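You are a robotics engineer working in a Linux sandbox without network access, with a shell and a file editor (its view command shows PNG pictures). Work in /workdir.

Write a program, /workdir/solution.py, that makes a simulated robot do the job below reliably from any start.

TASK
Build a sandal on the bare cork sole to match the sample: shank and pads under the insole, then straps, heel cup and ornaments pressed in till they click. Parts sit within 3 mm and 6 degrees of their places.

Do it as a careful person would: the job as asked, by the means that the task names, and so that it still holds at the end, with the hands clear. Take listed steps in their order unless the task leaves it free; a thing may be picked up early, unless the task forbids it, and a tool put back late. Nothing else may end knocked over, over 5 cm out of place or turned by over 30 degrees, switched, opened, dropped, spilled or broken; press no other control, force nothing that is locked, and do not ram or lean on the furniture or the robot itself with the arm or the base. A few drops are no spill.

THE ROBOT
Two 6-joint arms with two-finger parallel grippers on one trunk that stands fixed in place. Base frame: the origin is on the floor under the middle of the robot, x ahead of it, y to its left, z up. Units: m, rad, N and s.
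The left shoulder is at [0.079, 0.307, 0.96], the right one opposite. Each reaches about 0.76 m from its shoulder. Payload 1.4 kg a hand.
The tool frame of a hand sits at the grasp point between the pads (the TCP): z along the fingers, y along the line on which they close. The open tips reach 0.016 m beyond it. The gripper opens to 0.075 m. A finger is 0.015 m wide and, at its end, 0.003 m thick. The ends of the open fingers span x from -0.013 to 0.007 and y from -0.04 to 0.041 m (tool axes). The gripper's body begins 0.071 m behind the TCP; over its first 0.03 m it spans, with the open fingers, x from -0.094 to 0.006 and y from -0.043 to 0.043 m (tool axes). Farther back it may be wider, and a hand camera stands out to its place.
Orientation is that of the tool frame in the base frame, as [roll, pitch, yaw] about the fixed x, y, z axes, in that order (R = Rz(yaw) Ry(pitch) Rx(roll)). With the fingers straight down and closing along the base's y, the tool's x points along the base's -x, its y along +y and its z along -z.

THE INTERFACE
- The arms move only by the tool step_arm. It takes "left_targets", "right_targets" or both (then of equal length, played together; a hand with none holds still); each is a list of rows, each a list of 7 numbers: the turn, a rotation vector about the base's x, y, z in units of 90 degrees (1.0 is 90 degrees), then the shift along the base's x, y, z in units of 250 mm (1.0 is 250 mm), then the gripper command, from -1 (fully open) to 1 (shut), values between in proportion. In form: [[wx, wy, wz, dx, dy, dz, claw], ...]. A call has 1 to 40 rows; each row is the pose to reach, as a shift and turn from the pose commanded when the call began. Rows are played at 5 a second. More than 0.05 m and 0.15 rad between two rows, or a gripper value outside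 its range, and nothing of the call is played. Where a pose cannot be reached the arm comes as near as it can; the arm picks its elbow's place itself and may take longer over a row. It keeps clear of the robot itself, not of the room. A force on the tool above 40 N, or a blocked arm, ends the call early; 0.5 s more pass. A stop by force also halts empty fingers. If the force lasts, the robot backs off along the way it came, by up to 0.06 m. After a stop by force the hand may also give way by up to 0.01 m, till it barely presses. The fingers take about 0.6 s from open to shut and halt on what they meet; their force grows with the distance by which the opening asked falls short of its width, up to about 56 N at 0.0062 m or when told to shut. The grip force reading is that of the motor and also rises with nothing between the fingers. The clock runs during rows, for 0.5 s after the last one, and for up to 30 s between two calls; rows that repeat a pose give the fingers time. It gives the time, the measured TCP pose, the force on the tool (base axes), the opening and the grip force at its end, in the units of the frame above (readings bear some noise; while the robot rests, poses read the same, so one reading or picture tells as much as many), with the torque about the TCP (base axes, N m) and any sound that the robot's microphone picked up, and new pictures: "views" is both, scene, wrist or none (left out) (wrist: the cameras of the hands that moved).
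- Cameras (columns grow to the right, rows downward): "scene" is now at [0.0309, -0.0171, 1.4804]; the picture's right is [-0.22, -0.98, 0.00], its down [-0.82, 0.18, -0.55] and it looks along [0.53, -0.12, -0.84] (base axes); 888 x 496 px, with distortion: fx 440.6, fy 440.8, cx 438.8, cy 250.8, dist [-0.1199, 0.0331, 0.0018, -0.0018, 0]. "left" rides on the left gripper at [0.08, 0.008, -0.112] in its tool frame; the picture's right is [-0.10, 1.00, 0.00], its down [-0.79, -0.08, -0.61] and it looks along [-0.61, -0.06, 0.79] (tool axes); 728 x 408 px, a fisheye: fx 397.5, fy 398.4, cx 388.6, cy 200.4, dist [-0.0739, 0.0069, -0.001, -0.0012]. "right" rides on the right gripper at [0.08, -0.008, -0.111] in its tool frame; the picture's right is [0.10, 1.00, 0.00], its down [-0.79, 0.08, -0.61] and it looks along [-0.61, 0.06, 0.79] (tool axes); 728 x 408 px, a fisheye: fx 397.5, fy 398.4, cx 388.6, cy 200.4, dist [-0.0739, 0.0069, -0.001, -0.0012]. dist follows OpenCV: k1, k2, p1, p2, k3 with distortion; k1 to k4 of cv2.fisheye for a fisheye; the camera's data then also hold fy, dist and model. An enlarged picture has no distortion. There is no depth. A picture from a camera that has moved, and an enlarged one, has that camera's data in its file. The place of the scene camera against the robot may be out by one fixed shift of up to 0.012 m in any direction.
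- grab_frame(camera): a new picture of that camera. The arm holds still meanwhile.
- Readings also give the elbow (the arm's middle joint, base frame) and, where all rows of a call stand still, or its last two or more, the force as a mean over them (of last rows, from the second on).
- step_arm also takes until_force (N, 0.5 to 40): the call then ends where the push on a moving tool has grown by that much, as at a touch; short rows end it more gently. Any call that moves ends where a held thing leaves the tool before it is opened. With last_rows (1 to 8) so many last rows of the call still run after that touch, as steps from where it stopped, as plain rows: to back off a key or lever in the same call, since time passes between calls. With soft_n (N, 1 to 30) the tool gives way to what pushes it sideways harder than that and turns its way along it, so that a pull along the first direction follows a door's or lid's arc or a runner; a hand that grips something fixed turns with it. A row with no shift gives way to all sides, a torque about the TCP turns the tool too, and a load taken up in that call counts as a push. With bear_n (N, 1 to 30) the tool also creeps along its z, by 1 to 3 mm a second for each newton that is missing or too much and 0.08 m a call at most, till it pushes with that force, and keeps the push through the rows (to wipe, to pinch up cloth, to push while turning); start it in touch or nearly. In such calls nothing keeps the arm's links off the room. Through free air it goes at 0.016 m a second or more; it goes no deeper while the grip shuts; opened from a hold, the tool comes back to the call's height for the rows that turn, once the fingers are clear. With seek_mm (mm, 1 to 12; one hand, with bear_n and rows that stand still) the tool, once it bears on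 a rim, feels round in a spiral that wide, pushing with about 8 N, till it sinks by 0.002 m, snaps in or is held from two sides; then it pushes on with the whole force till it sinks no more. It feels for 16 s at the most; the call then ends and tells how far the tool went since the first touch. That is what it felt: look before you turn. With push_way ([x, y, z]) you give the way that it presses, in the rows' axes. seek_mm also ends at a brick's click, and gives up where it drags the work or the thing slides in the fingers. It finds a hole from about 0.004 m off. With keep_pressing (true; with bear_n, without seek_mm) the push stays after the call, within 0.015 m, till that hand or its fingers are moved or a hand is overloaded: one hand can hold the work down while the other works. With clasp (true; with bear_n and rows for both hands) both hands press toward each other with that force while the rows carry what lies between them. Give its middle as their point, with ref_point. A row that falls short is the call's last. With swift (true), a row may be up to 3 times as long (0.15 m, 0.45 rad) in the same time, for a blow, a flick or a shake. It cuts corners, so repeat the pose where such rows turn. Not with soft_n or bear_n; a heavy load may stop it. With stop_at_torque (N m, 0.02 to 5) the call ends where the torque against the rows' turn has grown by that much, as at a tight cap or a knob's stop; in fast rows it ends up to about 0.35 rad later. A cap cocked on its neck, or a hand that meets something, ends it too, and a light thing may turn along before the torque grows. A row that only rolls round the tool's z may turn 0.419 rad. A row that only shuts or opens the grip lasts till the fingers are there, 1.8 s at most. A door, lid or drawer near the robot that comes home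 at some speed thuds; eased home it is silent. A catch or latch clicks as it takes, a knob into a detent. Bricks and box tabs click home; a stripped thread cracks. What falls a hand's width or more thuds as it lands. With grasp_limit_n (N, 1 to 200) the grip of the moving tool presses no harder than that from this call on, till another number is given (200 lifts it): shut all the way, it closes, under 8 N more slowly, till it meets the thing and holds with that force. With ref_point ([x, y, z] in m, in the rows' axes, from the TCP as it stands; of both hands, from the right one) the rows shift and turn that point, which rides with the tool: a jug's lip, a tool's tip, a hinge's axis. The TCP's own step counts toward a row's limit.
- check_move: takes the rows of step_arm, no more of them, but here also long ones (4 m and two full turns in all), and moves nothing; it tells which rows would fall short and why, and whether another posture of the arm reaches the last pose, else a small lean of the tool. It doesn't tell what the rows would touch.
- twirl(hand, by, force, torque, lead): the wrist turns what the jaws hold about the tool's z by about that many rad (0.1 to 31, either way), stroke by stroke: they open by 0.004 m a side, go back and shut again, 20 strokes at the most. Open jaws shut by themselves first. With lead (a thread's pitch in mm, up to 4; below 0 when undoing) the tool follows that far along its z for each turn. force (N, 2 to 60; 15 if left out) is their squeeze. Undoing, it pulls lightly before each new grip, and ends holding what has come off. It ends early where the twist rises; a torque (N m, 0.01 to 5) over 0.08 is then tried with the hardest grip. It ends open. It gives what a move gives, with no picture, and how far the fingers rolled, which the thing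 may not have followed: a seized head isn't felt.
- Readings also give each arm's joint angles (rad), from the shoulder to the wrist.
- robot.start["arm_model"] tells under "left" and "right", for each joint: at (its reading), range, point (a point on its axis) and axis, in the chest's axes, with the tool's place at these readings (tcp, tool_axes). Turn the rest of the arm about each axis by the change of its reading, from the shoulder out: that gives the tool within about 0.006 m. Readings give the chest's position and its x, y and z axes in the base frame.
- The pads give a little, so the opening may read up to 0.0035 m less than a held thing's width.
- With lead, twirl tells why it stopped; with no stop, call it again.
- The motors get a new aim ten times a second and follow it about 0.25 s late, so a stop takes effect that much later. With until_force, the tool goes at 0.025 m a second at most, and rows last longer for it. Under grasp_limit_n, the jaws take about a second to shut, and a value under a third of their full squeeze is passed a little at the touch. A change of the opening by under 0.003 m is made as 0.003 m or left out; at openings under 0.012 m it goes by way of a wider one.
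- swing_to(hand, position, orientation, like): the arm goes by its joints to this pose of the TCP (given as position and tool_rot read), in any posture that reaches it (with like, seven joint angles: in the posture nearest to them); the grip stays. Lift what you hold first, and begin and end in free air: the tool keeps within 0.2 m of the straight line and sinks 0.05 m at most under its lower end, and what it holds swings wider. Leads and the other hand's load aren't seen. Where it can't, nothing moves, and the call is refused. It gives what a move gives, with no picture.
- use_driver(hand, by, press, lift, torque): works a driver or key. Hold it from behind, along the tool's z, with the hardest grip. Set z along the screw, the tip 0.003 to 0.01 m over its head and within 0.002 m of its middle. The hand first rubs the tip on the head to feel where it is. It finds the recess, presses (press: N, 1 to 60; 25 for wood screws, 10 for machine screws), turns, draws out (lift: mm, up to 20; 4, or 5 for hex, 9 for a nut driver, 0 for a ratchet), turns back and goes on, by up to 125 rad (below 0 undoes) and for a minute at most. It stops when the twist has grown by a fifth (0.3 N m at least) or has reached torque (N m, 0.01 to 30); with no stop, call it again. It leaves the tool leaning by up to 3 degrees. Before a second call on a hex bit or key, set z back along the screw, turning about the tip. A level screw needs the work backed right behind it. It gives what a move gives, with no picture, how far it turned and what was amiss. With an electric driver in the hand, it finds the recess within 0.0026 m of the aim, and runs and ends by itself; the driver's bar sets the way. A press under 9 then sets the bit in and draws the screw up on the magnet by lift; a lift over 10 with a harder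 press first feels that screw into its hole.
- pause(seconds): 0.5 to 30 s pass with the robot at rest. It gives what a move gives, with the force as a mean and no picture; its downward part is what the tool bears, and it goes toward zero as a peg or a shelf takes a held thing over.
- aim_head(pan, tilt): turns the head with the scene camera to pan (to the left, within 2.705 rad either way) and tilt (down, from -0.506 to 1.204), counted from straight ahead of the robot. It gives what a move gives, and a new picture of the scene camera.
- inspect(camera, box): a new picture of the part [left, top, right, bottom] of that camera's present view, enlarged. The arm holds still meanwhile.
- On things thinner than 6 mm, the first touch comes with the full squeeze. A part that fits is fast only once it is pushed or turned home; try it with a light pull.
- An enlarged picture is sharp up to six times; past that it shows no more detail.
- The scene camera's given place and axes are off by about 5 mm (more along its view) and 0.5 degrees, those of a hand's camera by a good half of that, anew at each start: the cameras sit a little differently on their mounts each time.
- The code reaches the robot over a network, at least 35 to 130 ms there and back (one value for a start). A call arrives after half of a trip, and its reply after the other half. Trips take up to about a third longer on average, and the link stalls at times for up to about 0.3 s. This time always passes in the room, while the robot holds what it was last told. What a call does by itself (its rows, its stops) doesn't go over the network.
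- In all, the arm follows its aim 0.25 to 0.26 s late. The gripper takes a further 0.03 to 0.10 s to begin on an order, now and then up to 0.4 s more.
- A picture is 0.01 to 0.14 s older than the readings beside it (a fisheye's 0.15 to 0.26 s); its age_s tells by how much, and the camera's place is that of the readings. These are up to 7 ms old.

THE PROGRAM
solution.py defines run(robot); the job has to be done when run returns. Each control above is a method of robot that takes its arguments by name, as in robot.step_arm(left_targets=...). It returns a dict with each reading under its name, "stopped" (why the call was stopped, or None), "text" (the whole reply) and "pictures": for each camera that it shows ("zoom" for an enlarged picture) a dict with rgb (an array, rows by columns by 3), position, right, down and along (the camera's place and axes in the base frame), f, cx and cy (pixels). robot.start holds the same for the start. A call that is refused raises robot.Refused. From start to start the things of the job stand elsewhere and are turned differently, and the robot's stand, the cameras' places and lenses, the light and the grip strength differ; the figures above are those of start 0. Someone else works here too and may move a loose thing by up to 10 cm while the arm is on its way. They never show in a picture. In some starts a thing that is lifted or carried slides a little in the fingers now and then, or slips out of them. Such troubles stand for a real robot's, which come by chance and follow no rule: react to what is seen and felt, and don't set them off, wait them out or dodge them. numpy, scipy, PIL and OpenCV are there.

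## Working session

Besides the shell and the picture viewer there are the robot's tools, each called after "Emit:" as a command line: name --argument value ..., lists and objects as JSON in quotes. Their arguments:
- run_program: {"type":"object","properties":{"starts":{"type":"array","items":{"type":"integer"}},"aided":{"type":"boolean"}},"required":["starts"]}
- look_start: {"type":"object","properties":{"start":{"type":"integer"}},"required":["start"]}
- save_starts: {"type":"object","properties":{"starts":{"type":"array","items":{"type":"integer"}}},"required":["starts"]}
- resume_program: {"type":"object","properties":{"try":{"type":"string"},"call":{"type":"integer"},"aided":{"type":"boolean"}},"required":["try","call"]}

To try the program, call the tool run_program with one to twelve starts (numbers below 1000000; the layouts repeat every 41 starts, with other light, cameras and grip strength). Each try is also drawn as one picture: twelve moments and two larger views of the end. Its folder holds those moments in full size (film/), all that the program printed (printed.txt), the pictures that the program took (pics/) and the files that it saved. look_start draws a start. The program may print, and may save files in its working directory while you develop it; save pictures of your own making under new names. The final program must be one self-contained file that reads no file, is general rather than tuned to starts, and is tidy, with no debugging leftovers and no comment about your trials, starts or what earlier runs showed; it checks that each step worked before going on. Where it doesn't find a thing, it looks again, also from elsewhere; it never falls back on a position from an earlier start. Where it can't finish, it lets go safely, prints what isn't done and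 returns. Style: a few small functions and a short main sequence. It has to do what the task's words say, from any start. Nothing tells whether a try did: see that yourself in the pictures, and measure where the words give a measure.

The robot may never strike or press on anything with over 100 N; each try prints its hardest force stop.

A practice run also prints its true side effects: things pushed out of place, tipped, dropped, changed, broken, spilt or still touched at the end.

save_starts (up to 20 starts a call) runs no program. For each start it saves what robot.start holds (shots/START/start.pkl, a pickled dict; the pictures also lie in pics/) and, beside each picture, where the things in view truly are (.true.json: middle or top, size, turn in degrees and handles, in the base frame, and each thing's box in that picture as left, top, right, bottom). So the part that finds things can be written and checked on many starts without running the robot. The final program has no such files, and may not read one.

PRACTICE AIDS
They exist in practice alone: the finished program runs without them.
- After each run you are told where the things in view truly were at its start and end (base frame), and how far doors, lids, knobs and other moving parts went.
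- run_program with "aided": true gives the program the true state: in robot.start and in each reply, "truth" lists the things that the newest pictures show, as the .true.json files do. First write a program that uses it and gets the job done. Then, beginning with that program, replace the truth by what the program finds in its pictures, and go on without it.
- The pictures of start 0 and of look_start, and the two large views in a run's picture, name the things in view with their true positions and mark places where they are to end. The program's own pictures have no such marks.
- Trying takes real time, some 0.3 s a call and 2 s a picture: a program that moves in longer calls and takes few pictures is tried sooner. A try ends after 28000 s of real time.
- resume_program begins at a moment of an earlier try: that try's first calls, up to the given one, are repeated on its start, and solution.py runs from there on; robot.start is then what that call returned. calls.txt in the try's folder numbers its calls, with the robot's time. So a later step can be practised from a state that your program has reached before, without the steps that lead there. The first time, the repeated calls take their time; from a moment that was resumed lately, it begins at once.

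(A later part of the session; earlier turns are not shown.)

```bash
cd /workdir; cat src/50_arm.py src/60_plan.py
```

```text
# ---------------------------------------------------------------- the arms

UPPER_ARM, FOREARM, FOREARM_BEND, WRIST = 0.264, np.hypot(0.245, 0.06), np.arctan2(0.06, 0.245), 0.074
WRIST_TO_TCP = np.array([0.044, 0, 0.1663])
JOINT_LIMITS = np.array([[-1.7, -1.536, 0.035, -1.536, -1.536, -2.059], [1.7, 2.059, 3.054, 1.536, 1.536, 2.059]])
LAGS = np.outer([-1, 1], [5, 15, 10, 8, 8, 6]) * 1e-3
STIFFNESS = np.array([80, 80, 80, 10, 10, 10.0])
TUCKED = np.array([0, -0.55, 2.0, 1.5, 0, 0])
OPEN = 75


class Trouble(Exception):
    """A step did not go as planned."""


class Arm:
    """Joints: base yaw, shoulder, elbow, wrist pitch, wrist yaw and roll."""

    def __init__(self, side):
        self.side, self.outward = side, 1 if side == "left" else -1
        self.base = np.array([0.06, 0.3 * self.outward, 0.96])

    def chain(self, joints):
        """The tool's pose, and a point on each joint's axis, and those axes."""
        yaw, shoulder, elbow, pitch, swing, roll = np.moveaxis(joints, -1, 0)
        heading, slope = turn(2, yaw), shoulder + elbow - np.pi / 2
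        rises = np.stack([0 * yaw, np.pi / 2 - shoulder, FOREARM_BEND - slope, -slope - pitch], -1)[..., None]
        links = (np.cos(rises) * heading[..., None, :, 0] + np.sin(rises) * UP) * [[0.02], [UPPER_ARM], [FOREARM], [WRIST]]
        points = self.base + np.concatenate([0 * links[..., :1, :], links, 0 * links[..., :1, :]], -2).cumsum(-2)
        pitched = heading @ turn(1, slope + pitch)
        R = pitched @ turn(2, swing) @ turn(0, roll) @ turn(1, np.pi / 2)
        axes = np.stack([heading[..., 2], *[heading[..., 1]] * 3, pitched[..., 2], R[..., 2]], -2)
        return pose(R, points[..., 5, :] + R @ WRIST_TO_TCP), points, axes

    def forward(self, joints):
        return self.chain(joints)[0]

    def jacobian(self, joints, point):
        _, points, axes = self.chain(joints)
        return np.c_[np.cross(axes, point - points), axes].T

    def inverse(self, T):
        """Joints for a pose of the tool, and by how much they keep within their limits."""
        R = T[..., :3, :3]
        x, y, z = np.moveaxis(T[..., :3, 3] - R @ WRIST_TO_TCP - self.base, -1, 0)
        yaw = np.arctan2(y, x)
        M = turn(2, -yaw) @ R @ turn(1, -np.pi / 2)
        down = np.arctan2(-M[..., 2, 0], M[..., 0, 0])
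        r, z = np.hypot(x, y) - 0.02 - WRIST * np.cos(down), z + WRIST * np.sin(down)
        d = np.hypot(r, z)
        shoulder = np.arctan2(r, z) - np.arccos(np.clip((UPPER_ARM ** 2 + d ** 2 - FOREARM ** 2) / (2 * UPPER_ARM * d), -1, 1))
        slope = FOREARM_BEND - np.arctan2(z - UPPER_ARM * np.cos(shoulder), r - UPPER_ARM * np.sin(shoulder))
        joints = np.stack([yaw, shoulder, slope - shoulder + np.pi / 2, down - slope,
                           np.arcsin(np.clip(M[..., 1, 0], -1, 1)), np.arctan2(-M[..., 1, 2], M[..., 1, 1])], -1)
        room = np.minimum(joints - JOINT_LIMITS[0], JOINT_LIMITS[1] - joints).min(-1)
        return joints, np.minimum(room, 8 * (UPPER_ARM + FOREARM - d))


class Rig:
    """The robot's controls, with the latest readings kept."""

    def __init__(self, robot):
        self.robot, self.readings = robot, dict(robot.start)

    def __call__(self, control, **arguments):
        reply = getattr(self.robot, control)(**arguments)
        self.readings.update(reply)
        self.sounds = " ".join(line for line in reply["text"].splitlines() if "click" in line or "sound" in line or "thud" in line)
        return reply


class Hand(Arm):
    """Moves one arm. Its joints truly stand at their readings plus offsets, which its camera finds."""

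    def __init__(self, rig, side):
        super().__init__(side)
        self.rig, self.offsets, self.opening = rig, np.zeros(6), OPEN
        self.aim, self.lags, self.held, self.seen, self.range = self.joints, LAGS, None, None, None
        self.lens = rig.readings["pictures"][side]
        self.mount = inv(self.read_pose) @ Picture(self.lens).T

    def reading(self, name):
        return self.rig.readings[f"{self.side}_{name}"]

    @property
    def width(self):
        return self.reading("width") / MM

    @property
    def read_pose(self):
        return pose(Rotation.from_euler("xyz", self.reading("tool_rot")).as_matrix(), self.reading("position"))

    @property
    def joints(self):
        yaw, shoulder, _, elbow, pitch, swing, roll = self.reading("joint angles")
        rough = np.array([-yaw * self.outward, shoulder, elbow, pitch, (swing - np.pi / 2) * self.outward, -roll * self.outward])
        T, weights = self.forward(rough), np.repeat([7, 0.7], 3)
        A = self.jacobian(rough, T[:3, 3]) * weights[:, None]
        return rough + self.offsets + np.linalg.solve(A.T @ A + np.eye(6), A.T @ (weights * gap(self.read_pose, T)))

    @property
    def tool(self):
        return self.forward(self.joints)

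    @property
    def hold(self):
        """The held part's pose in the tool frame: as it was seen, but at the range from the camera that was felt."""
        ray = middle_of(self.held, self.seen) - self.mount[:3, 3]
        return shift(unit(ray) * self.range - ray) @ self.seen if self.range else self.seen

    def synchronise(self):
        """Makes the commanded pose a known one."""
        T = self.read_pose
        self.rig("swing_to", hand=self.side, position=T[:3, 3].tolist(), orientation=list(self.reading("tool_rot")))
        self.aim = self.inverse(T)[0]

    def play(self, path, **options):
        """Commands these joint positions, one a row; tells whether the call ran to its end."""
        for first in range(0, len(path), 20):
            aims = np.clip(np.array(path[first:first + 20]) - self.offsets, *JOINT_LIMITS)
            start, claw = self.forward(self.aim), 1 - 2 * self.opening / OPEN
            steps = [gap(T, start) for T in self.forward(aims)]
            rows = [np.r_[d[3:] / (np.pi / 2), d[:3] / 0.25, claw].tolist() for d in steps]
            if self.rig("step_arm", **{f"{self.side}_targets": rows}, **options)["stopped"]:
                self.aim = self.joints - self.offsets
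                return False
            self.aim = aims[-1]
        return True

    def rows_to(self, corners, pace):
        """Joint positions along straight lines from the present aim through these, at most pace metres apart."""
        path = [self.aim + self.offsets]
        for corner in corners:
            line = np.linspace(path[-1], corner, 21)
            steps = np.array([gap(a, b) for a, b in itertools.pairwise(self.forward(line))])
            size = np.maximum(np.linalg.norm(steps[:, :3], axis=1), np.linalg.norm(steps[:, 3:], axis=1) * 0.32).max()
            path += list(np.linspace(path[-1], corner, int(20 * size / pace) + 2)[1:])
        return path[1:]

    def go(self, *corners, pace=0.04, free=True):
        """Moves through these joint positions, aiming past the last for a moment by as much as the joints trail."""
        sense = np.clip((corners[-1] - (corners[-2] if len(corners) > 1 else self.joints)) / 0.001, -1, 1)
        shares = (1 + np.outer([-1, 1], sense)) / 2
        path = self.rows_to([*corners[:-1], corners[-1] + (shares * self.lags).sum(0)], pace)
        if not self.play(path + path[-1:] * 2 + [corners[-1] + self.lags.mean(0)]):
            raise Trouble("the arm was stopped")
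        short = (corners[-1] - self.joints) * np.abs(sense) * free
        self.lags = np.clip(self.lags + (0.3 + 0.4 * shares) * short, LAGS - 0.014, LAGS + 0.014)

    def reach(self, *tools, free=True):
        """Moves the tool through these poses nearby."""
        self.go(*self.inverse(np.array(tools))[0], pace=0.01 if free else 0.004, free=free)

    def grip(self, opening, **options):
        self.opening = opening
        return self.play([self.aim + self.offsets] * 2, **options)

    def push(self, tool, point, force, rows=2):
        """Aims so far past a pose of the tool that it bears with this force on a point."""
        joints = self.inverse(tool)[0]
        aim = joints + self.lags.mean(0) + np.array(force) @ self.jacobian(joints, point)[:3] / STIFFNESS
        self.play(list(np.linspace(self.aim + self.offsets, aim, rows + 1)[1:]) + [aim] * 2)

    def look(self, points):
        """An enlarged picture that takes in these points, as far as they lie in the clear part of the view."""
        eye = self.tool @ self.mount
        pixels = np.clip(raw_pixels(self.lens, apply(inv(eye), points)), (120, 15), (660, 300))
        low, high = pixels.min(0) - 14, pixels.max(0) + 14
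        side = np.clip((high - low).max(), 130, 400)
        corner = np.clip((low + high - side) / 2, 0, np.array(self.lens["rgb"].shape[1::-1]) - side)
        shot = self.rig("inspect", camera=self.side, box=np.r_[corner, corner + side].astype(int).tolist())["pictures"]["zoom"]
        return Picture(shot, eye)


# ---------------------------------------------------------------- planning

LEANS = range(-50, 51, 10)


@functools.lru_cache(maxsize=80)
def hand_balls(opening):
    """Balls (x, y, z, radius) that stand for the gripper, in the tool frame."""
    depths = np.r_[16:-24:-4, -24:-63:-9.5]
    front, back, inner, outer = (np.interp(-depths, -np.array(FINGER_RINGS)[:, 0], v) for v in np.array(FINGER_RINGS).T[1:])
    edges = [(front, outer), (back, np.minimum(outer, inner + 3)), ((front + back) / 2, outer / 2 + 1)]
    balls = [np.c_[x, side * (opening / 2 + y), depths, (16 - depths) / 20] for x, y in edges for side in (-1, 1)]
    balls.append(np.c_[tips(opening) / MM, np.zeros(4)])
    balls.append([(x, y, -75, 12) for x in (-88, -44, 0) for y in np.linspace(-1, 1, 5) * max(35, opening / 2 + 15)])
    balls.append([(85, 0, -115, 23), (45, 0, -115, 24), (-44, 0, -115, 38), (-44, 0, -155, 38)])
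    return np.concatenate(balls) * MM


class Room:
    """Distances to the things on the table, to the wall, to the furniture beside the table and to the robot's plate."""
    CELL, LAYERS = 0.002, 80

    def __init__(self, table, things):
        self.table, self.corner = table, np.r_[table[0] - 0.04, TABLE_Z]
        heights = np.zeros(((TABLE_SIZE + 0.08) / self.CELL).astype(int))
        for solid, T in things:
            points = (apply(T, solid.skin[0]) - self.corner) / self.CELL
            cells = np.clip(np.rint(points[:, :2]).astype(int), 0, np.array(heights.shape) - 1)
            np.maximum.at(heights, tuple(cells.T), points[:, 2] - 1)
        layers = [np.full(heights.shape, 0.06, np.float32)]
        for k in range(self.LAYERS):
            across = (cv2.distanceTransform((heights <= k).astype(np.uint8), cv2.DIST_L2, 3) - 0.5) * self.CELL
            layers.append(np.minimum(across, layers[-1] + 0.8 * self.CELL))
        self.field = np.stack(layers[1:], -1)

    def distance(self, points):
        x, y, z = np.moveaxis(points, -1, 0)
        cells = np.clip(np.rint((points - self.corner) / self.CELL).astype(int), 0, np.array(self.field.shape) - 1)
        things = self.field[tuple(np.moveaxis(cells, -1, 0))] + np.maximum(z - TABLE_Z - self.LAYERS * self.CELL, 0)
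        inside = np.minimum(y - self.table[0, 1], self.table[1, 1] - y)
        beside = np.minimum(np.max([inside + 0.06, z - 0.975, 0.13 - x], 0), np.max([inside + 0.12, z - 1.25, 0.23 - x], 0))
        plate = np.hypot(np.maximum(x - 0.16, 0), np.maximum(np.abs(z - 0.84) - 0.045, 0)) - 0.002
        return np.min([things, beside, self.table[1, 0] - x, plate], 0)

    def clearance(self, arm, joints, balls):
        """Least distance of an arm from everything, and its least height over the table."""
        T, points, axes = arm.chain(joints)
        links = np.stack([points[:, 2], points[:, 2:4].mean(1), points[:, 3], points[:, 4] + 0.04 * axes[:, 4],
                          points[:, 4] - 0.04 * axes[:, 4]], 1)
        centres = np.concatenate([apply(T, balls[:, :3]), links], 1).astype(np.float32)
        radii = np.r_[balls[:, 3], 0.055, 0.05, 0.05, 0.04, 0.04]
        return (self.distance(centres) - radii).min(1), (centres[..., 2] - radii).min(1) - TABLE_Z


class Grasp:
    """A way to hold a part: the tool's pose in the part's frame, and the width between the fingers (mm)."""

    def __init__(self, name, flip, centre, axis, lean, ahead=-UP, spare=5, floor=None, wall=False, cost=0.0, final=True):
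        self.cost, self.final, self.width = cost, final, np.inf
        for _ in range(4 if wall else 1):
            y = unit(np.array(axis, float))
            z = Rotation.from_rotvec(y * np.radians(lean)).apply(unit(ahead - y * (y @ ahead)))
            R = np.c_[np.cross(y, z) * flip, y * flip, z]
            self.T = pose(R, (np.array(centre) - 13 * z) * MM)
            if floor is not None:
                self.T[2, 3] += floor * MM - apply(self.T, tips(0))[:, 2].min()
            held = self.between(name, 20 if wall else 80)
            if len(held) < 12:
                return
            if wall:
                normal = R @ np.linalg.svd(held - held.mean(0), full_matrices=False)[2][2]
                axis = normal * np.sign(normal @ y)
        low, high = held[:, 1].min(), held[:, 1].max()
        self.T, self.away = self.T @ shift(0, (low + high) / 2 * MM, 0), unit(-z - 2 * ahead) @ R
        if held[:, 2].min() > -50 and (high - low < 8.5 or not wall):
            self.width, self.opening = high - low, round(min(OPEN, high - low + 2 * spare))

    def between(self, name, reach):
        """Points of the part (mm, tool frame) that lie in the fingers' way."""
        x, y, z = points = apply(inv(self.T), SOLIDS[name].skin[0]).T / MM
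        rings = np.array(FINGER_RINGS)
        back, outer = (np.interp(-z, -rings[:, 0], rings[:, k]) for k in (2, 4))
        return points.T[(z < 17) & (x < 7.5) & (x > np.minimum(back, -7.5)) & (np.abs(y) < reach / 2 + outer)]


def strap_grasps(name):
    """From above by the edges; by the wall while it lies on an edge; and by a leg, aslant, to stand it up."""
    (line, normals), edge = arch_of(name), SLOTS[name][3] / 2 + 3
    yield from (dict(centre=(0, 0, line[:, 1].max() - 5), axis=(0, 1, 0), lean=lean, spare=4) for lean in LEANS)
    legs = [(0, z, slant) for z in (11, 13, 17, 24, 32) for slant in (43, 47, 51, 55) if z < 0.5 * line[:, 1].max()]
    walls = [(i, line[i, 1], slant) for i in np.linspace(1, len(line) // 2, 5).astype(int) for slant in (-30, -15, 0, 15, 30)]
    for (i, z, slant), side in itertools.product(legs + walls, (1, -1)):
        yield dict(centre=(line[i, 0], side * (edge - (edge / 2.2 if slant > 30 else 9)), z), lean=side * slant, wall=True,
                   axis=(normals[i, 0], 0, normals[i, 1]), ahead=np.array([0, -side, 0]), spare=7, final=False)


def cup_grasps():
    """Across both sides, or by the rim."""
    for lean in (*LEANS, -45, -60, -75, -90, -105, -120):
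        yield dict(centre=(0, 35, 24), axis=(1, 0, 0), lean=lean, final=lean > -55)
    wall = curve(mirrored(CUP_WALL), 29)
    for i, lean in itertools.product((2, 5, 8, 11, 14, 17, 20, 23, 26), range(-75, 76, 15)):
        yield dict(centre=wall[i] - 8 * UP, axis=(*normals_of(wall)[i], 0), lean=lean, spare=4, wall=True, cost=2,
                   final=7 < i < 21)


def plain_grasps(name):
    """Square to the part's sides; or askew, where there is no other way to reach it."""
    centre, floor, axes = {
        "shank": ((0, 0, 0), 1.5, (0,)), "heel pad": ((0, 0, 0), 3.3, (0,)), "forefoot pad": ((0, 0, 0), 3.3, (90, 0, 35, -35)),
        "insole": ((-2, -18, 0), -3.5, (1.7,)), "buckle": ((0, 0, 0), 3, (90, 0, 65, -65))}.get(name, ((0, 0, 0), 5.7, (0,)))
    for (rank, yaw), lean in itertools.product(enumerate(axes), range(0, 51, 5) if name in ROUND else LEANS):
        yield dict(centre=centre, axis=turn(2, np.radians(yaw))[:, 0], lean=lean, floor=floor, cost=1.5 * rank, final=rank < 2)
    if name == "shank":
        for y, slope, lean in itertools.product((-27, 27), (-30, -20, -10, 10, 20, 30), (-25, 0, 25)):
            yield dict(centre=(0, y, 0), axis=turn(1, np.radians(slope))[:, 0], lean=lean, cost=abs(slope) / 10, final=False)
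    elif name == "insole":
        yield from (dict(centre=centre, axis=(1, 0.03, 0), lean=lean, floor=0.8, cost=2 + abs(lean) / 5) for lean in range(-20, 21, 5))
        for slope, lean in itertools.product((-12, -6, 6, 12), (-20, 0, 20)):
            yield dict(centre=(-2, -18, -abs(slope) / 2), axis=(1, 0.03, np.radians(slope)), lean=lean, cost=3, final=False)
    elif name in CARRIERS and name in ROUND:
        yield from (dict(centre=(0, 0, 8), axis=(1, 0, 0), lean=lean, cost=0.5, final=False) for lean in range(-180, 180, 15))


@functools.cache
def grasps_of(name):
    ways = strap_grasps(name) if name in ARCHES else cup_grasps() if name == "heel cup" else plain_grasps(name)
    grasps = [Grasp(name, flip, **way) for way in ways for flip in (1, -1)]
    return [grasp for grasp in grasps if grasp.width < OPEN - 4]


def posture_costs(arm, room, tools, opening):
    """Cost of bringing the tool to each of these poses; infinite where that cannot be done."""
    costs, can = np.full(len(tools), np.inf), np.flatnonzero(tools[:, 2, 2] < -0.5)
    joints, play = arm.inverse(tools[can])
    can, joints, play = (v[play > 0.06] for v in (can, joints, play))
    play = np.min([play, arm.inverse(tools[can] @ shift(0, 0, -0.04))[1], arm.inverse(shift(0, 0, 0.02) @ tools[can])[1]], 0)
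    can, joints, play = (v[play > 0.04] for v in (can, joints, play))
    if len(can):
        free, height = room.clearance(arm, joints, hand_balls(opening))
        cost = 4 * (1 + tools[can, 2, 2]) + 0.08 / play + 0.006 / np.maximum(free, 1e-4) + 0.001 / np.maximum(height, 1e-4)
        costs[can] = np.where((free > 0.001) & (height > 0.0005), cost, np.inf)
    return costs


def drop_of(grip, opening):
    """How far the shank has to fall to the table from fingers that reach under it."""
    return max(0, 0.002 - apply(grip, tips(opening))[:, 2].min())


def grasp_costs(arms, room, name, poses, dropped=False):
    """Costs by arm, grasp and pose of the part."""
    lifts = [shift(0, 0, drop_of(g.T, g.opening) if dropped and name == "shank" else 0) for g in grasps_of(name)]
    return np.array([[g.cost + posture_costs(arm, room, lift @ poses @ g.T, g.opening) for g, lift in zip(grasps_of(name), lifts)]
                     for arm in arms])


def free_places(name, room):
    """Resting poses on free spots of the table, for a part to be put down and taken anew."""
    (x0, y0), (x1, y1) = room.table
    spots = np.array([(x, y, TABLE_Z) for x in np.arange(max(x0 + 0.06, 0.26), min(x1 - 0.07, 0.58), 0.01)
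                      for y in np.arange(max(y0 + 0.12, -0.5), min(y1 - 0.12, 0.5), 0.01)])
    free = room.distance(spots) - SOLIDS[name].radius
    merit, chosen = np.where(free > 0.008, np.minimum(free, 0.04), 0), []
    while merit.max() > 0 and len(chosen) < 36:
        chosen.append(spots[merit.argmax()])
        merit[np.linalg.norm(spots - chosen[-1], axis=1) < 0.055] = 0
    tilts = (6, 90) if name in ARCHES else (0, 90) if name == "heel cup" else (0,)
    return np.array([lying(name, tilt, x, y, yaw) for x, y, _ in chosen for tilt in tilts for yaw in yaws_of(name, tilt, 20)])


class Plan:
    """What the rest of a part's way to its seat costs, by arm and grasp, directly or by way of stops on the table."""

    def __init__(self, arms, name, seat_pose, room):
        self.arms, self.name, self.room, self.twins = arms, name, room, twins_of(name)
        self.seats = shift(0, 0, 0.005 if name in ARCHES or name in CARRIERS or name == "heel cup" else 0.012) @ seat_pose @ self.twins
        self.ahead = 2 * grasp_costs(arms, room, name, self.seats).min(2)
        self.ahead[:, [not grasp.final for grasp in grasps_of(name)]] = np.inf

    def stops(self):
        """Poses in which the part can be put down, and the cost from each onward."""
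        places, twins = free_places(self.name, self.room), self.twins[::max(1, len(self.twins) // 12)]
        poses = (places[:, None] @ twins).reshape(-1, 4, 4)
        costs = grasp_costs(self.arms, self.room, self.name, poses, dropped=True)
        for _ in range(3):
            onward = 6 + np.repeat((costs + self.ahead[..., None]).min((0, 1)).reshape(-1, len(twins)).min(1), len(twins))
            self.ahead = np.minimum(self.ahead, (costs + onward).min(2))
        return poses, onward

    def choose(self, T, room, habit):
        """The best arm and grasp for the part at T, and the tool's pose for that. Habit favours the present posture."""
        grasps = grasps_of(self.name)
        tools = T @ self.twins @ np.array([grasp.T for grasp in grasps])[:, None]
        away = np.array([np.minimum(np.abs(arm.inverse(tools)[0] - arm.joints).max(-1), 0.6) for arm in self.arms])
        costs = grasp_costs(self.arms, room, self.name, settled(self.name, T) @ self.twins)
        if (costs + self.ahead[..., None]).min() > 10.5:
            self.stops
        costs += self.ahead[..., None] + habit * away
        if np.isinf(costs.min()):
            raise Trouble(f"no hand can get at the {self.name}")
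        a, g, k = np.unravel_index(costs.argmin(), costs.shape)
        return self.arms[a], grasps[g], tools[g, k]

    def goal(self, arm, grip, opening, final):
        """Where to take the part, given the tool's pose in its frame, and whether that is the seat."""
        direct = 2 * posture_costs(arm, self.room, self.seats @ grip, opening) + (0 if final else np.inf)
        if direct.min() > 9:
            poses, onward = self.stops
            poses = shift(0, 0, drop_of(grip, opening)) @ poses if self.name == "shank" else poses
            away = np.abs(arm.inverse(poses @ grip)[0] - arm.joints).max(-1)
            costs = posture_costs(arm, self.room, poses @ grip, opening) + onward + 0.3 * away
            if costs.min() < direct.min():
                return poses[costs.argmin()], False
        if np.isinf(direct.min()):
            raise Trouble(f"there is no place for the {self.name}")
        return self.seats[direct.argmin()], True


def route(hand, goal, room, load=None):
    """Corners of a short, clear way to these joint positions. A load (points in the tool frame) stays over the table."""
    def lifts(joints):
        raised = [hand.inverse(shift(0, 0, h) @ hand.forward(joints)) for h in (0.03, 0.06, 0.1, 0.15)]
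        return [joints] + [u for u, play in raised if play > 0.04]

    def drawn_in(joints, part):
        return joints + part * (TUCKED - joints) * [0, 1, 1, 1, 1, 0]

    start, best = hand.joints, (np.inf, None)
    balls = hand_balls(round(max(hand.width, hand.opening)))
    balls = balls if load is None else np.r_[balls, np.c_[load, np.zeros(len(load))]]
    for a, b, part in itertools.product(lifts(start), lifts(goal), (0, 0.25, 0.55, 1)):
        corners = np.array([start, a, drawn_in(a, part), drawn_in(b, part), b, goal])
        run = np.r_[0, np.cumsum(np.abs(np.diff(corners, axis=0)) @ [0.4, 0.4, 0.3, 0.2, 0.2, 0.08])]
        if run[-1] < best[0]:
            at = np.linspace(0, run[-1], int(run[-1] / 0.015) + 2)
            path = np.stack([np.interp(at, run, joint) for joint in corners.T], 1)
            free = np.min(room.clearance(hand, path, balls), 0)
            cost = run[-1] + (np.maximum(0.025 - free, 0) ** 2).sum() * 1500 + 10 * (free < min(0.002, free[0], free[-1]) - 0.001).sum()
            if load is not None:
                cost += 2 * np.maximum(room.table[0] + 0.04 - hand.forward(path)[:, :2, 3], 0).sum()
            best = min(best, (cost, [c for c, step in zip(corners[1:], np.diff(run)) if step > 1e-6] or [goal]), key=lambda b: b[0])
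    if best[0] > 20:
        raise Trouble("there is no clear way")
    return best[1]


def viewpoints(hand, room, point, near, far, height):
    """Joint positions, at least so high over the table, at which the hand's camera sees this point above the fingers."""
    middle, spread = np.array([0, 0.4, 1.5, 0.7, 0, 0]), np.array([1.4, 0.8, 1.0, 0.75, 0.6, 1.8])
    joints = middle + spread * np.random.default_rng(0).uniform(-1, 1, (120000, 6))
    local = apply(inv(hand.forward(joints) @ hand.mount), np.array([point]))[:, 0]
    distance = np.linalg.norm(local, axis=1)
    joints = joints[(unit(local) @ unit(np.array([0, -0.17, 1])) > 0.993) & (distance > near) & (distance < far)]
    free, above = room.clearance(hand, joints, hand_balls(OPEN))
    tools = hand.forward(joints)
    return joints[(free > 0.04) & (above > height) & (tools[:, 2, 2] < -0.6) & ((tools @ hand.mount)[:, 2, 2] < -0.6)]
```

```bash
cd /workdir; cat src/70_bench.py src/80_work.py src/85_fit.py
```

```text
# ---------------------------------------------------------------- the bench

class Bench:
    """The hands, and what is known of where things are."""

    def __init__(self, robot):
        self.rig = Rig(robot)
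        self.hands = [Hand(self.rig, side) for side in ("left", "right")]
        self.table, self.poses, self.built = None, {}, ()
        self.correction = np.eye(4)

    def solid(self, name):
        return sandal(self.built) if name == "sole" else SOLIDS[name]

    def things(self, *without):
        return [(self.solid(name), T) for name, T in self.poses.items() if name not in without]

    def room(self, *without):
        sunk = {name: shift(0, 0, -0.002 if name in ("block", "rest", "stand") else 0) @ T for name, T in self.poses.items()}
        return Room(self.table, [(self.solid(name), T) for name, T in sunk.items() if name not in without])

    def in_view(self, hand, *without):
        """What the hand's camera may see besides these things."""
        near = [(solid, T) for solid, T in self.things(*without) if np.linalg.norm(T[:3, 3] - hand.tool[:3, 3]) < 0.35]
        held = [(SOLIDS[hand.held], hand.tool @ hand.hold)] if hand.held and hand.held not in without else []
        return near + held + [(fingers(round(hand.width, 1)), hand.tool)]

    def park(self, hand):
        goal = TUCKED + [1.1 * hand.outward, 0, 0, 0, 0, 0]
        if np.abs(hand.joints - goal).max() > 0.1:
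            hand.go(*(route(hand, goal, self.room()) if self.poses else [np.r_[hand.joints[0], goal[1:]], goal]))

    def travel(self, hand, goal):
        """Takes a hand to these joint positions, with the other out of the way."""
        self.park(self.hands[hand is self.hands[0]])
        load = apply(hand.hold, few(SOLIDS[hand.held].skin[0])) if hand.held else None
        hand.go(*route(hand, goal, self.room(), load))


def overview(bench):
    """The table as seen from straight above, put together from enlarged pictures of the head's camera."""
    for hand in bench.hands:
        bench.park(hand)
    lens = bench.rig("aim_head", pan=0.0, tilt=1.0)["pictures"]["scene"]
    shots = []
    for xs, ys in itertools.product(((0.12, 0.34), (0.33, 0.57), (0.56, 0.9)), ((-0.72, -0.23), (-0.24, 0.24), (0.23, 0.72))):
        corners = np.array(list(itertools.product(xs, ys, [TABLE_Z])))
        pixels = np.clip(raw_pixels(lens, apply(inv(Picture(lens).T), corners)), 0, lens["rgb"].shape[1::-1])
        box = np.r_[pixels.min(0), pixels.max(0)].astype(int).tolist()
        shots.append(bench.rig("inspect", camera="scene", box=box)["pictures"]["zoom"])
    return top_view(shots)


def loose(bench):
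    return [name for name in SEATS if name not in bench.built]


def note(bench, found):
    """Takes down the poses of things that were found, and of the supports that some of them lie on."""
    for name, T in found.items():
        bench.poses[name] = T = settled(name, T)
        if name in SUPPORTS and T[2, 3] > TABLE_Z + 0.006 and name != "buckle":
            bench.poses.setdefault(SUPPORTS[name][0], shift(0, 0, -SUPPORTS[name][1]) @ T)


def survey(bench):
    """Finds what the head's camera shows."""
    view = overview(bench)
    if bench.table is None:
        bench.table = find_table(view)
    back = inv(bench.correction)
    solids = {name: bench.solid(name) for name in ("sole", "sample", "stand", "sign", *loose(bench))}
    found = Finder(view, bench.table + back[:2, 3]).search(solids, {name: back @ T for name, T in bench.poses.items()})
    for name in loose(bench):
        bench.poses.pop(name, None)
    note(bench, {name: bench.correction @ T for name, T in found.items()})


def fit_mount(hand, views):
    """Corrects the place of the hand's camera by where it shows the fingers: views are pictures with their openings."""
    T, info = np.eye(4), belief(np.eye(4), hand.mount, [0.002] * 3 + [0.005] * 3)
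    for reach in (30, 20, 12, 8, 5, 3, 3):
        H, g = info.copy(), info @ gap(np.eye(4), T)
        for picture, width in views:
            picture = picture.placed(hand.mount)
            outline = Outline(picture, fingers(round(width, 1)), T)
            J, (offset, power) = slopes(picture, outline, T), outline.measure(picture, reach)
            w = np.clip(power / 0.6, 0, 1) ** 2 * ~outline.plain * (outline.points[:, 2] > -0.025) * min(1, outline.spacing / 12)
            w /= (1 + (offset / (0.5 * reach)) ** 2) ** 2 / (0.25 * reach) ** -2
            H, g = H + J.T @ (w[:, None] * J), g + J.T @ (w * offset)
        T = nudged(T, np.linalg.solve(H, g))
    hand.mount = inv(T) @ hand.mount


def fit_offsets(bench, sightings, guess):
    """Joint offsets and the sole's pose that agree with all sightings: hand, joint readings, sole in the camera's frame."""
    def sole(x):
        return shift(*x[12:14], 0) @ guess @ pose(turn(2, x[14]))

    def errors(x):
        offsets = dict(zip(bench.hands, x[:12].reshape(2, 6)))
        gaps = [gap(hand.forward(joints + offsets[hand]) @ hand.mount @ seen, sole(x)) for hand, joints, seen in sightings]
        return np.r_[np.ravel(gaps / np.array([0.001, 0.001, 0.001, 0.005, 0.005, 0.003])), x / np.repeat([0.03, 0.008, 0.02], [12, 2, 1])]

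    x = least_squares(errors, np.zeros(15), loss="soft_l1", f_scale=2).x
    bench.hands[0].offsets, bench.hands[1].offsets = x[:12].reshape(2, 6)
    bench.poses["sole"] = sole(x)
    return errors(x)


def calibrate(bench):
    """Each hand looks at the sole and its own fingers from several sides, to learn where it truly is."""
    guess, sightings = bench.poses["sole"], []
    top = guess @ shift(0, 0, TOP * MM)
    for hand in bench.hands:
        spots = viewpoints(hand, bench.room(), top[:3, 3], 0.2, 0.34, 0.09)
        apart, views = hand.forward(spots)[:, 2, 3].copy(), []
        for opening in (75, 20, 60, 35, 50, 75):
            hand.opening, goal = opening, spots[apart.argmax()]
            apart = np.minimum(apart if views else np.inf, np.linalg.norm((spots - goal) * [1.5, 1, 1, 1, 1, 0.5], axis=1))
            bench.travel(hand, goal)
            points = np.r_[apply(bench.poses["sole"], SOLIDS["sole"].points), apply(hand.tool, fingers(opening).points)]
            picture, T = hand.look(points), bench.poses["sole"]
            others = bench.in_view(hand, "sole")
            start = swung(picture, bench.solid("sole"), T, 0.05, others[-1:])
            fit = Fit([(picture, others[-1:])], bench.solid("sole"), T, belief(T, picture.T, [0.02] * 3 + [0.06] * 3),
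                      (30, 24, 16, 12, 8, 5, 3, 3), start, 900)
            views.append((picture, hand.width))
            trace("calibration", hand, picture, bench.solid("sole"), fit, T, others[-1:])
            if fit.quality > 0.5:
                sightings.append((hand, hand.joints - hand.offsets, inv(picture.T) @ fit.T))
                fit_offsets(bench, sightings, guess)
        fit_mount(hand, views)
        if sum(seen[0] is hand for seen in sightings) < 3:
            raise Trouble("a hand's camera does not make out the sole")
    trace("residuals", fit_offsets(bench, sightings, guess)[:-15].reshape(-1, 6).std(0))
    moved_by = shift(bench.poses["sole"][:3, 3] - guess[:3, 3])
    bench.poses.update({name: moved_by @ T for name, T in bench.poses.items() if name != "sole"})
    bench.table, bench.correction = bench.table + moved_by[:2, 3], moved_by @ bench.correction


def trace(*what):
    pass


def reaches(picture, T, first):
    """Ever shorter distances (pixels) over which to look for edges near a pose, from so many millimetres down."""
    return np.maximum(np.geomspace(first, 0.5, 5) * MM * picture.scale(T[:3, 3]), 3)


def refit(bench, hand, picture, name, reach):
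    """Fits a resting thing, which is thought to be within reach (metres) of its known place, to a hand's picture."""
    solid, T, others = bench.solid(name), bench.poses[name], bench.in_view(hand, name)
    middle = middle_of(name, T)
    start = swung(picture, solid, T, reach, others[-1:])
    step = middle_of(name, start) - picture.T[:3, 3]
    start = shift(picture.T[:3, 3] + step * (middle[2] - picture.T[2, 3]) / step[2] - middle) @ T
    roll = 0.1 if name == "heel cup" else 0.012
    prior = belief(start, shift(middle_of(name, start)), [0.01, 0.01, 0.0015, roll, roll, 0.1])
    fit = Fit([(picture, others)], solid, start, prior, reaches(picture, start, 3.5))
    trace(name, hand, picture, solid, fit, T, others)
    return fit


def watch(bench, hand, name, reach, wide=False):
    """Looks at a loose part and notes where it is; a wide look notes its neighbours too. Tells whether it was there."""
    points = apply(bench.poses[name], SOLIDS[name].points)
    margin = (0.09 if wide else reach) * np.array([[1, 0, 0], [-1, 0, 0], [0, 1, 0], [0, -1, 0]])
    picture = hand.look((few(points)[:, None] + margin).reshape(-1, 3))
    fit = refit(bench, hand, picture, name, reach)
    if fit.quality < 0.55:
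        return False
    bench.poses[name] = fit.T
    for other, T in bench.poses.items():
        near = np.linalg.norm(middle_of(other, T) - picture.T[:3, 3]) < 0.33
        if wide and near and other not in (name, "block", "rest") and picture.shows(middle_of(other, T)):
            fit = refit(bench, hand, picture, other, reach)
            if fit.quality > 0.65 and fit.seen > 100:
                bench.poses[other] = settled(other, fit.T)
    return True


# ---------------------------------------------------------------- taking and putting down

SQUEEZE = {"insole": 20, "heel pad": 20, "forefoot pad": 20, "heel cup": 20}


def backed(tool, by):
    return tool @ shift(0, 0, -by)


def raised(T, by):
    return shift(0, 0, by) @ T


def approach(bench, name, plan):
    """Brings a hand close to the part and sees exactly where that lies. Gives the hand, the grasp and the tool's pose."""
    last = None
    for habit in (1, 4, 20, 40, 80, 80):
        hand, grasp, tool = plan.choose(bench.poses[name], bench.room(name), habit)
        off = gap(backed(tool, 0.035), hand.tool)
        if hand is last and np.linalg.norm(off[:3]) < 0.006 and np.linalg.norm(off[3:]) < 0.06:
            return hand, grasp, tool
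        standoffs = [0.035] if hand is last else [by for by in (0.09, 0.07, 0.05, 0.035) if hand.inverse(backed(tool, by))[1] > 0.03]
        hand.opening = grasp.opening if hand is last else max(grasp.opening, 60)
        bench.travel(hand, hand.inverse(backed(tool, standoffs[0]))[0])
        if not watch(bench, hand, name, 0.008 if hand is last else 0.025, wide=hand is not last):
            raise Trouble(f"the {name} is not where it was")
        last = hand
    raise Trouble(f"the hand does not get to the {name}")


def held_points(hand):
    return apply(hand.tool @ hand.hold, few(SOLIDS[hand.held].points))


def check_hold(bench, hand, picture=None, spread=(0.001, 0.0003, 0.001, 0.01, 0.03, 0.01)):
    """Measures how the part sits between the fingers."""
    name, tool, picture = hand.held, hand.tool, picture or hand.look(held_points(hand))
    T, others = tool @ hand.seen, bench.in_view(hand, hand.held)
    fit = Fit([(picture, others)], SOLIDS[name], T, belief(T, tool @ shift(0, 0, 0.012), spread), reaches(picture, tool, 3))
    trace("hold " + name, hand, picture, SOLIDS[name], fit, T, others)
    if fit.quality < 0.5:
        raise Trouble(f"the {name} is not held as it should be")
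    hand.seen = inv(tool) @ fit.T


def pick(bench, name, plan):
    hand, grasp, tool = approach(bench, name, plan)
    hand.opening = grasp.opening
    hand.reach(backed(tool, 0.02), tool)
    for _ in range(3):
        off = gap(tool, hand.tool)
        trace("at grasp", off * 1000)
        if abs(off[2]) < 1.1 * MM and np.linalg.norm(off[:3]) < 2.5 * MM:
            break
        hand.reach(tool)
    hand.grip(0, grasp_limit_n=SQUEEZE.get(name, 30))
    hand.held, hand.seen, hand.range = name, shift((inv(hand.tool) @ tool)[:3, 3] * [1, 0, 1]) @ inv(grasp.T), None
    trace("gripped", name, hand.width, grasp.width, hand.reading("finger_force"))
    del bench.poses[name]
    hand.reach(raised(tool, 0.025))
    check_hold(bench, hand, spread=(0.001, 0.0005, 0.001, 0.04, 0.04, 0.04))
    return hand, grasp


def let_go(hand, grasp):
    """Opens the fingers and draws them back; gives the pose at which the part was left."""
    T, tool = hand.tool @ hand.hold, hand.tool
    hand.grip(max(grasp.opening, 12))
    hand.held = None
    hand.reach(tool @ shift(0.008 * grasp.away), tool @ shift(0.025 * grasp.away))
    return T


def put_down(bench, hand, grasp, goal):
    name = hand.held
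    bench.travel(hand, hand.inverse(raised(goal, 0.02) @ inv(hand.hold))[0])
    check_hold(bench, hand)
    hand.reach(raised(goal, 0.005) @ inv(hand.hold), raised(goal, -0.003) @ inv(hand.hold), free=False)
    trace("put down", gap(hand.tool @ hand.hold, goal) * 1000)
    bench.poses[name] = settled(name, let_go(hand, grasp))


# ---------------------------------------------------------------- fitting the parts

INLAYS = (*POCKETS, "insole")
DEPTHS = {name: POCKETS[name][3] if name in POCKETS else TOP - FLOOR if name in INLAYS else PIN if name in CARRIERS else TAB
          for name in SEATS}
SHOULDER, WRIST_JOINTS = np.array([0, 1, 0, 0, 0, 0]), np.array([0, 0, 0, 1, 1, 1])


def look_at_seat(bench, hand, name):
    T = bench.poses["sole"] @ SEATS[name]
    around = np.array(list(itertools.product((-0.05, 0.05), (-0.05, 0.05), (0.005,))))
    return hand.look(np.r_[apply(T, np.r_[around, few(SOLIDS[name].points)]), hand.tool[None, :3, 3]])


def sight_seat(bench, hand, picture, name):
    """Measures the sole in a picture, and gives the pose in which the part belongs."""
    T, solid, others = bench.poses["sole"], bench.solid("sole"), bench.in_view(hand, "sole")
    prior = belief(T, T @ SEATS[name], [0.004, 0.004, 0.002, 0.01, 0.01, 0.02])
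    fit = Fit([(picture, others)], solid, T, prior, reaches(picture, T @ SEATS[name], 4), swung(picture, solid, T, 0.01, others[-2:]), 1500)
    trace("sole", hand, picture, solid, fit, T, others)
    if fit.quality < 0.45:
        raise Trouble("the sole is not where it was")
    bench.poses["sole"] = fit.T
    if name not in CARRIERS:
        return fit.T @ SEATS[name]
    T, solid = fit.T @ SEATS[CARRIERS[name]], SOLIDS[CARRIERS[name]]
    others.append((sandal(tuple(part for part in bench.built if part != CARRIERS[name])), fit.T))
    fit = Fit([(picture, others)], solid, T, [0.0004] * 3 + [0.015, 0.005, 0.01], reaches(picture, T, 2))
    trace("carrier", hand, picture, solid, fit, T, others)
    return fit.T @ inv(SEATS[CARRIERS[name]]) @ SEATS[name]


def sight_held(bench, hand):
    """Measures the held part and its seat in one picture."""
    picture = look_at_seat(bench, hand, hand.held)
    check_hold(bench, hand, picture)
    return sight_seat(bench, hand, picture, hand.held)


def span_of(name):
    return 0 if name in ROUND else 0.007 if name == "buckle" else 0.8 * SOLIDS[name].high[:2].max()


def miss_of(name, off):
    """The farthest sideways shift of a part's mating points, for this gap between two poses."""
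    return np.hypot(*off[:2]) + span_of(name) * abs(off[5])


def touch_off(bench, hand, twin):
    """Rests a small part beside its place: the height at which it bears tells how far it is from the camera."""
    name = hand.held
    aside = seat(8, 0, PIN - 0.4) if name in CARRIERS else seat(0, -20 * np.sign(SEATS[name][1, 3]), DEPTHS[name])
    spot = sight_held(bench, hand) @ aside @ twin
    hover = hand.inverse(raised(spot, 0.006) @ inv(hand.hold))[0]
    hand.go(hover, pace=0.01)
    hand.go(hover - SHOULDER * 0.012 / hand.jacobian(hover, spot[:3, 3])[2, 1], pace=0.003, free=False)
    spot = sight_held(bench, hand) @ aside @ twin
    ray = middle_of(name, hand.tool @ hand.hold) - (hand.tool @ hand.mount)[:3, 3]
    hand.range = np.linalg.norm(ray) * (1 + gap(spot, hand.tool @ hand.hold)[2] / ray[2])
    trace("touch", gap(hand.tool @ hand.hold, spot) * [1e3, 1e3, 1e3, 57, 57, 57], "stretch", gap(hand.hold, hand.seen)[:3] * 1e3)
    hand.go(hover, hand.inverse(raised(mouth_of(hand, spot @ inv(aside @ twin) @ twin), 0.006) @ inv(hand.hold))[0], pace=0.006)


def mouth_of(hand, seat_pose):
    """The pose at which the held part, or else the fingertips, come down on the rim of its place."""
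    below = max(0, -apply(inv(hand.hold), tips(hand.width))[:, 2].min())
    return raised(seat_pose, DEPTHS[hand.held] * MM + below)


def line_up(bench, hand, twin):
    """Aims the held part with the wrist, so that the shoulder alone will lower it into its place. Gives that pose and step."""
    name = hand.held
    for tries in range(10):
        mouth = mouth_of(hand, sight_held(bench, hand) @ twin)
        joints, T = hand.joints, hand.tool @ hand.hold
        J, off = hand.jacobian(joints, T[:3, 3]), gap(mouth, T)
        weights = np.array([1, 1, 1, 0.01, 0.01, span_of(name) + 0.005])
        step = np.linalg.lstsq(J * (SHOULDER + WRIST_JOINTS) * weights[:, None], off * weights, rcond=None)[0]
        tilt, miss = np.hypot(*(off - J @ step)[3:5]), miss_of(name, off - J[:, 1] * off[2] / J[2, 1])
        trace("aim", off * [1e3, 1e3, 1e3, 57, 57, 57], f"miss {miss * 1e3:.1f} tilt {tilt * 57:.1f}")
        if not 1.5 * MM < -off[2] < 8 * MM or tilt * (span_of(name) + 0.03) > (1.2 + 0.1 * tries) * MM:
            hand.go(hand.inverse(mouth @ inv(hand.hold))[0] + SHOULDER * 4.5 * MM / J[2, 1], pace=0.01)
        elif miss > (0.6 + 0.1 * tries) * MM:
            hand.go(joints + step * WRIST_JOINTS)
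        else:
            return mouth, (off[2] - 3.5 * MM) / J[2, 1]
    raise Trouble(f"the {name} cannot be lined up")


def set_in(bench, hand, twin):
    """Lowers the held part into the mouth of its place, and tries again for as long as it lands beside that."""
    name = hand.held
    bench.travel(hand, hand.inverse(raised(mouth_of(hand, bench.poses["sole"] @ SEATS[name] @ twin), 0.012) @ inv(hand.hold))[0])
    for tries in range(12):
        if tries % 4 == 0 and SOLIDS[name].radius < 0.035:
            touch_off(bench, hand, twin)
        mouth, step = line_up(bench, hand, twin)
        hover = hand.joints
        hand.go(hover + SHOULDER * step, pace=0.002, free=False)
        if name not in INLAYS:
            trace("landed", gap(hand.tool @ hand.hold, mouth) * [1e3, 1e3, 1e3, 57, 57, 57])
            hand.push(raised(mouth, -0.002) @ inv(hand.hold), mouth[:3, 3], -5 * UP)
        mouth = mouth_of(hand, sight_seat(bench, hand, look_at_seat(bench, hand, name), name) @ twin)
        off = gap(mouth, hand.tool @ hand.hold)
        trace("down", -off * [1e3, 1e3, 1e3, 57, 57, 57])
        if off[2] > 1.6 * MM or name in INLAYS and miss_of(name, off) < (0.9 + 0.1 * tries) * MM:
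            return mouth
        hand.push(hand.tool, mouth[:3, 3], 0 * UP, 1)
        hand.go(hover, pace=0.004)
    raise Trouble(f"the {name} does not go in")


def press_held(hand, mouth):
    """Presses the held part home, harder and harder until it clicks."""
    for force in (12, 20, 28):
        hand.push(raised(mouth, -DEPTHS[hand.held] * MM) @ inv(hand.hold), mouth[:3, 3], -force * UP, 3)
        trace("pressed", force, gap(hand.tool @ hand.hold, mouth) * [1e3, 1e3, 1e3, 57, 57, 57], hand.reading("ft_force"), hand.rig.sounds)
        if "click" in hand.rig.sounds:
            break
    hand.push(hand.tool, mouth[:3, 3], 0 * UP, 3)


def tipped(name, T):
    """Poses of an inlay that has caught on one side of its hollow."""
    rise = DEPTHS[name] * MM / 2
    for way in turn(2, np.arange(8) * np.pi / 4)[:, 0]:
        slope = 3 * rise / np.ptp(apply(T, SOLIDS[name].points) @ way)
        yield nudged(T, np.r_[0.002 * way + rise * UP, slope * np.cross(way, UP)])


def sight_part(bench, hand, name, guess, twin):
    """Measures a part that was left in its place: gives its pose and its seat. Its range from the camera is in some doubt."""
    guess, picture = inv(bench.poses["sole"]) @ guess, look_at_seat(bench, hand, name)
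    bench.poses[name] = bench.poses["sole"] @ SEATS[name]
    seat_pose, solid, others = sight_seat(bench, hand, picture, name) @ twin, SOLIDS[name], bench.in_view(hand, name)

    def fitted(T, spread):
        prior = belief(T, T, spread * np.r_[1, 1, 1, 1 / solid.high[[1, 0]], 1 / solid.radius])
        return Fit([(picture, others)], solid, T, prior, reaches(picture, T, 2.5))

    fit = fitted(seat_pose, 0.0005)
    if fit.quality < 0.85:
        guesses = [seat_pose, bench.poses["sole"] @ guess, *(tipped(name, seat_pose) if name in INLAYS else ())]
        trace("home", fit.quality)
        fit = max(fit, *(fitted(T, 0.002) for T in guesses), key=lambda f: f.quality + 0.08 * (f is fit))
    trace("part " + name, hand, picture, solid, fit, seat_pose, others)
    if fit.quality < 0.5:
        raise Trouble(f"the {name} is not at its place")
    ray = unit(fit.T[:3, 3] - picture.T[:3, 3])
    bench.poses[name] = shift(ray * np.clip((seat_pose - fit.T)[:3, 3] @ ray, -0.005, 0.005)) @ fit.T
    return bench.poses[name], seat_pose


def unseated(name, T, seat_pose):
    """The farthest that a point of the part lies from its place; a round part may be turned."""
    off = gap(T, seat_pose) * [1, 1, 1, 1, 1, name not in ROUND]
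    return np.linalg.norm(off[:3] + np.cross(off[3:], SOLIDS[name].points @ T[:3, :3].T), axis=1).max()


def fingertip_at(bench, hand, name, point):
    """The best pose of the closed hand for pressing down on this point."""
    turns = [turn(2, yaw) @ turn(1, np.pi + lean) for yaw in np.radians(range(0, 360, 15)) for lean in np.radians(range(-45, 46, 9))]
    tools = np.array([pose(R, point - R @ [7.7 * MM * -np.sign(R[2, 0].round(3)), 0, 17.2 * MM]) for R in turns] + [hand.tool])
    costs = posture_costs(hand, bench.room(name), raised(tools[:-1], 0.012), 0) + np.abs(hand.inverse(tools[:-1])[0] - hand.joints).max(1)
    if np.isinf(costs.min()):
        raise Trouble("there is no room for a fingertip")
    return tools[costs.argmin()]


def stroke(bench, hand, name, T, seat_pose):
    """Presses on an inlay with the closed fingertips and draws it toward its place."""
    top, way = apply(T, np.array([[0, 0, SOLIDS[name].high[2]]]))[0], ((seat_pose - T)[:3, 3] + 0.01 * T[:3, 2]) * [1, 1, 0]
    back, tool = hand.joints, fingertip_at(bench, hand, name, top)
    hand.grip(0)
    hand.reach(raised(tool, 0.02), raised(tool, 0.006))
    hand.reach(raised(tool, -0.003), free=False)
    start = hand.tool
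    for drag in (0.8, 1.3, 1.7, 2.1):
        hand.push(shift(way - 0.002 * UP) @ start, top, drag * unit(way) - 2.5 * UP, 1)
        trace("stroke", drag, (hand.tool - start)[:3, 3] * 1e3)
        if (hand.tool - start)[:3, 3] @ unit(way) > np.linalg.norm(way) + 1.5 * MM:
            break
    hand.push(hand.tool, top, -6 * UP)
    hand.push(hand.tool, top, 0 * UP, 1)
    hand.go(hand.inverse(raised(hand.tool, 0.012))[0], back, pace=0.02)


def fit_in(bench, hand, grasp, twin):
    """Puts the held part into its place, and sees that it sits there."""
    name, mouth = hand.held, set_in(bench, hand, twin)
    if name not in INLAYS:
        press_held(hand, mouth)
    T = let_go(hand, grasp)
    for _ in range(6):
        T, seat_pose = sight_part(bench, hand, name, T, twin)
        trace("unseated", unseated(name, T, seat_pose) * 1e3)
        if unseated(name, T, seat_pose) < 1.8 * MM:
            return
        if name not in INLAYS:
            break
        stroke(bench, hand, name, T, seat_pose)
    raise Trouble(f"the {name} does not sit right")


def install(bench, name):
    """Takes a part to its place, by way of the table if it has to be turned or handed over."""
    plan = Plan(bench.hands, name, bench.poses["sole"] @ SEATS[name], bench.room(name))
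    for _ in range(5):
        hand, grasp = pick(bench, name, plan)
        goal, seated = plan.goal(hand, inv(hand.hold), grasp.opening, grasp.final)
        if seated:
            fit_in(bench, hand, grasp, inv(plan.seats[0]) @ goal)
            bench.built += (name,)
            del bench.poses[name]
            trace("built", name)
            return
        put_down(bench, hand, grasp, goal)
    raise Trouble(f"the {name} cannot be brought to its place")
```

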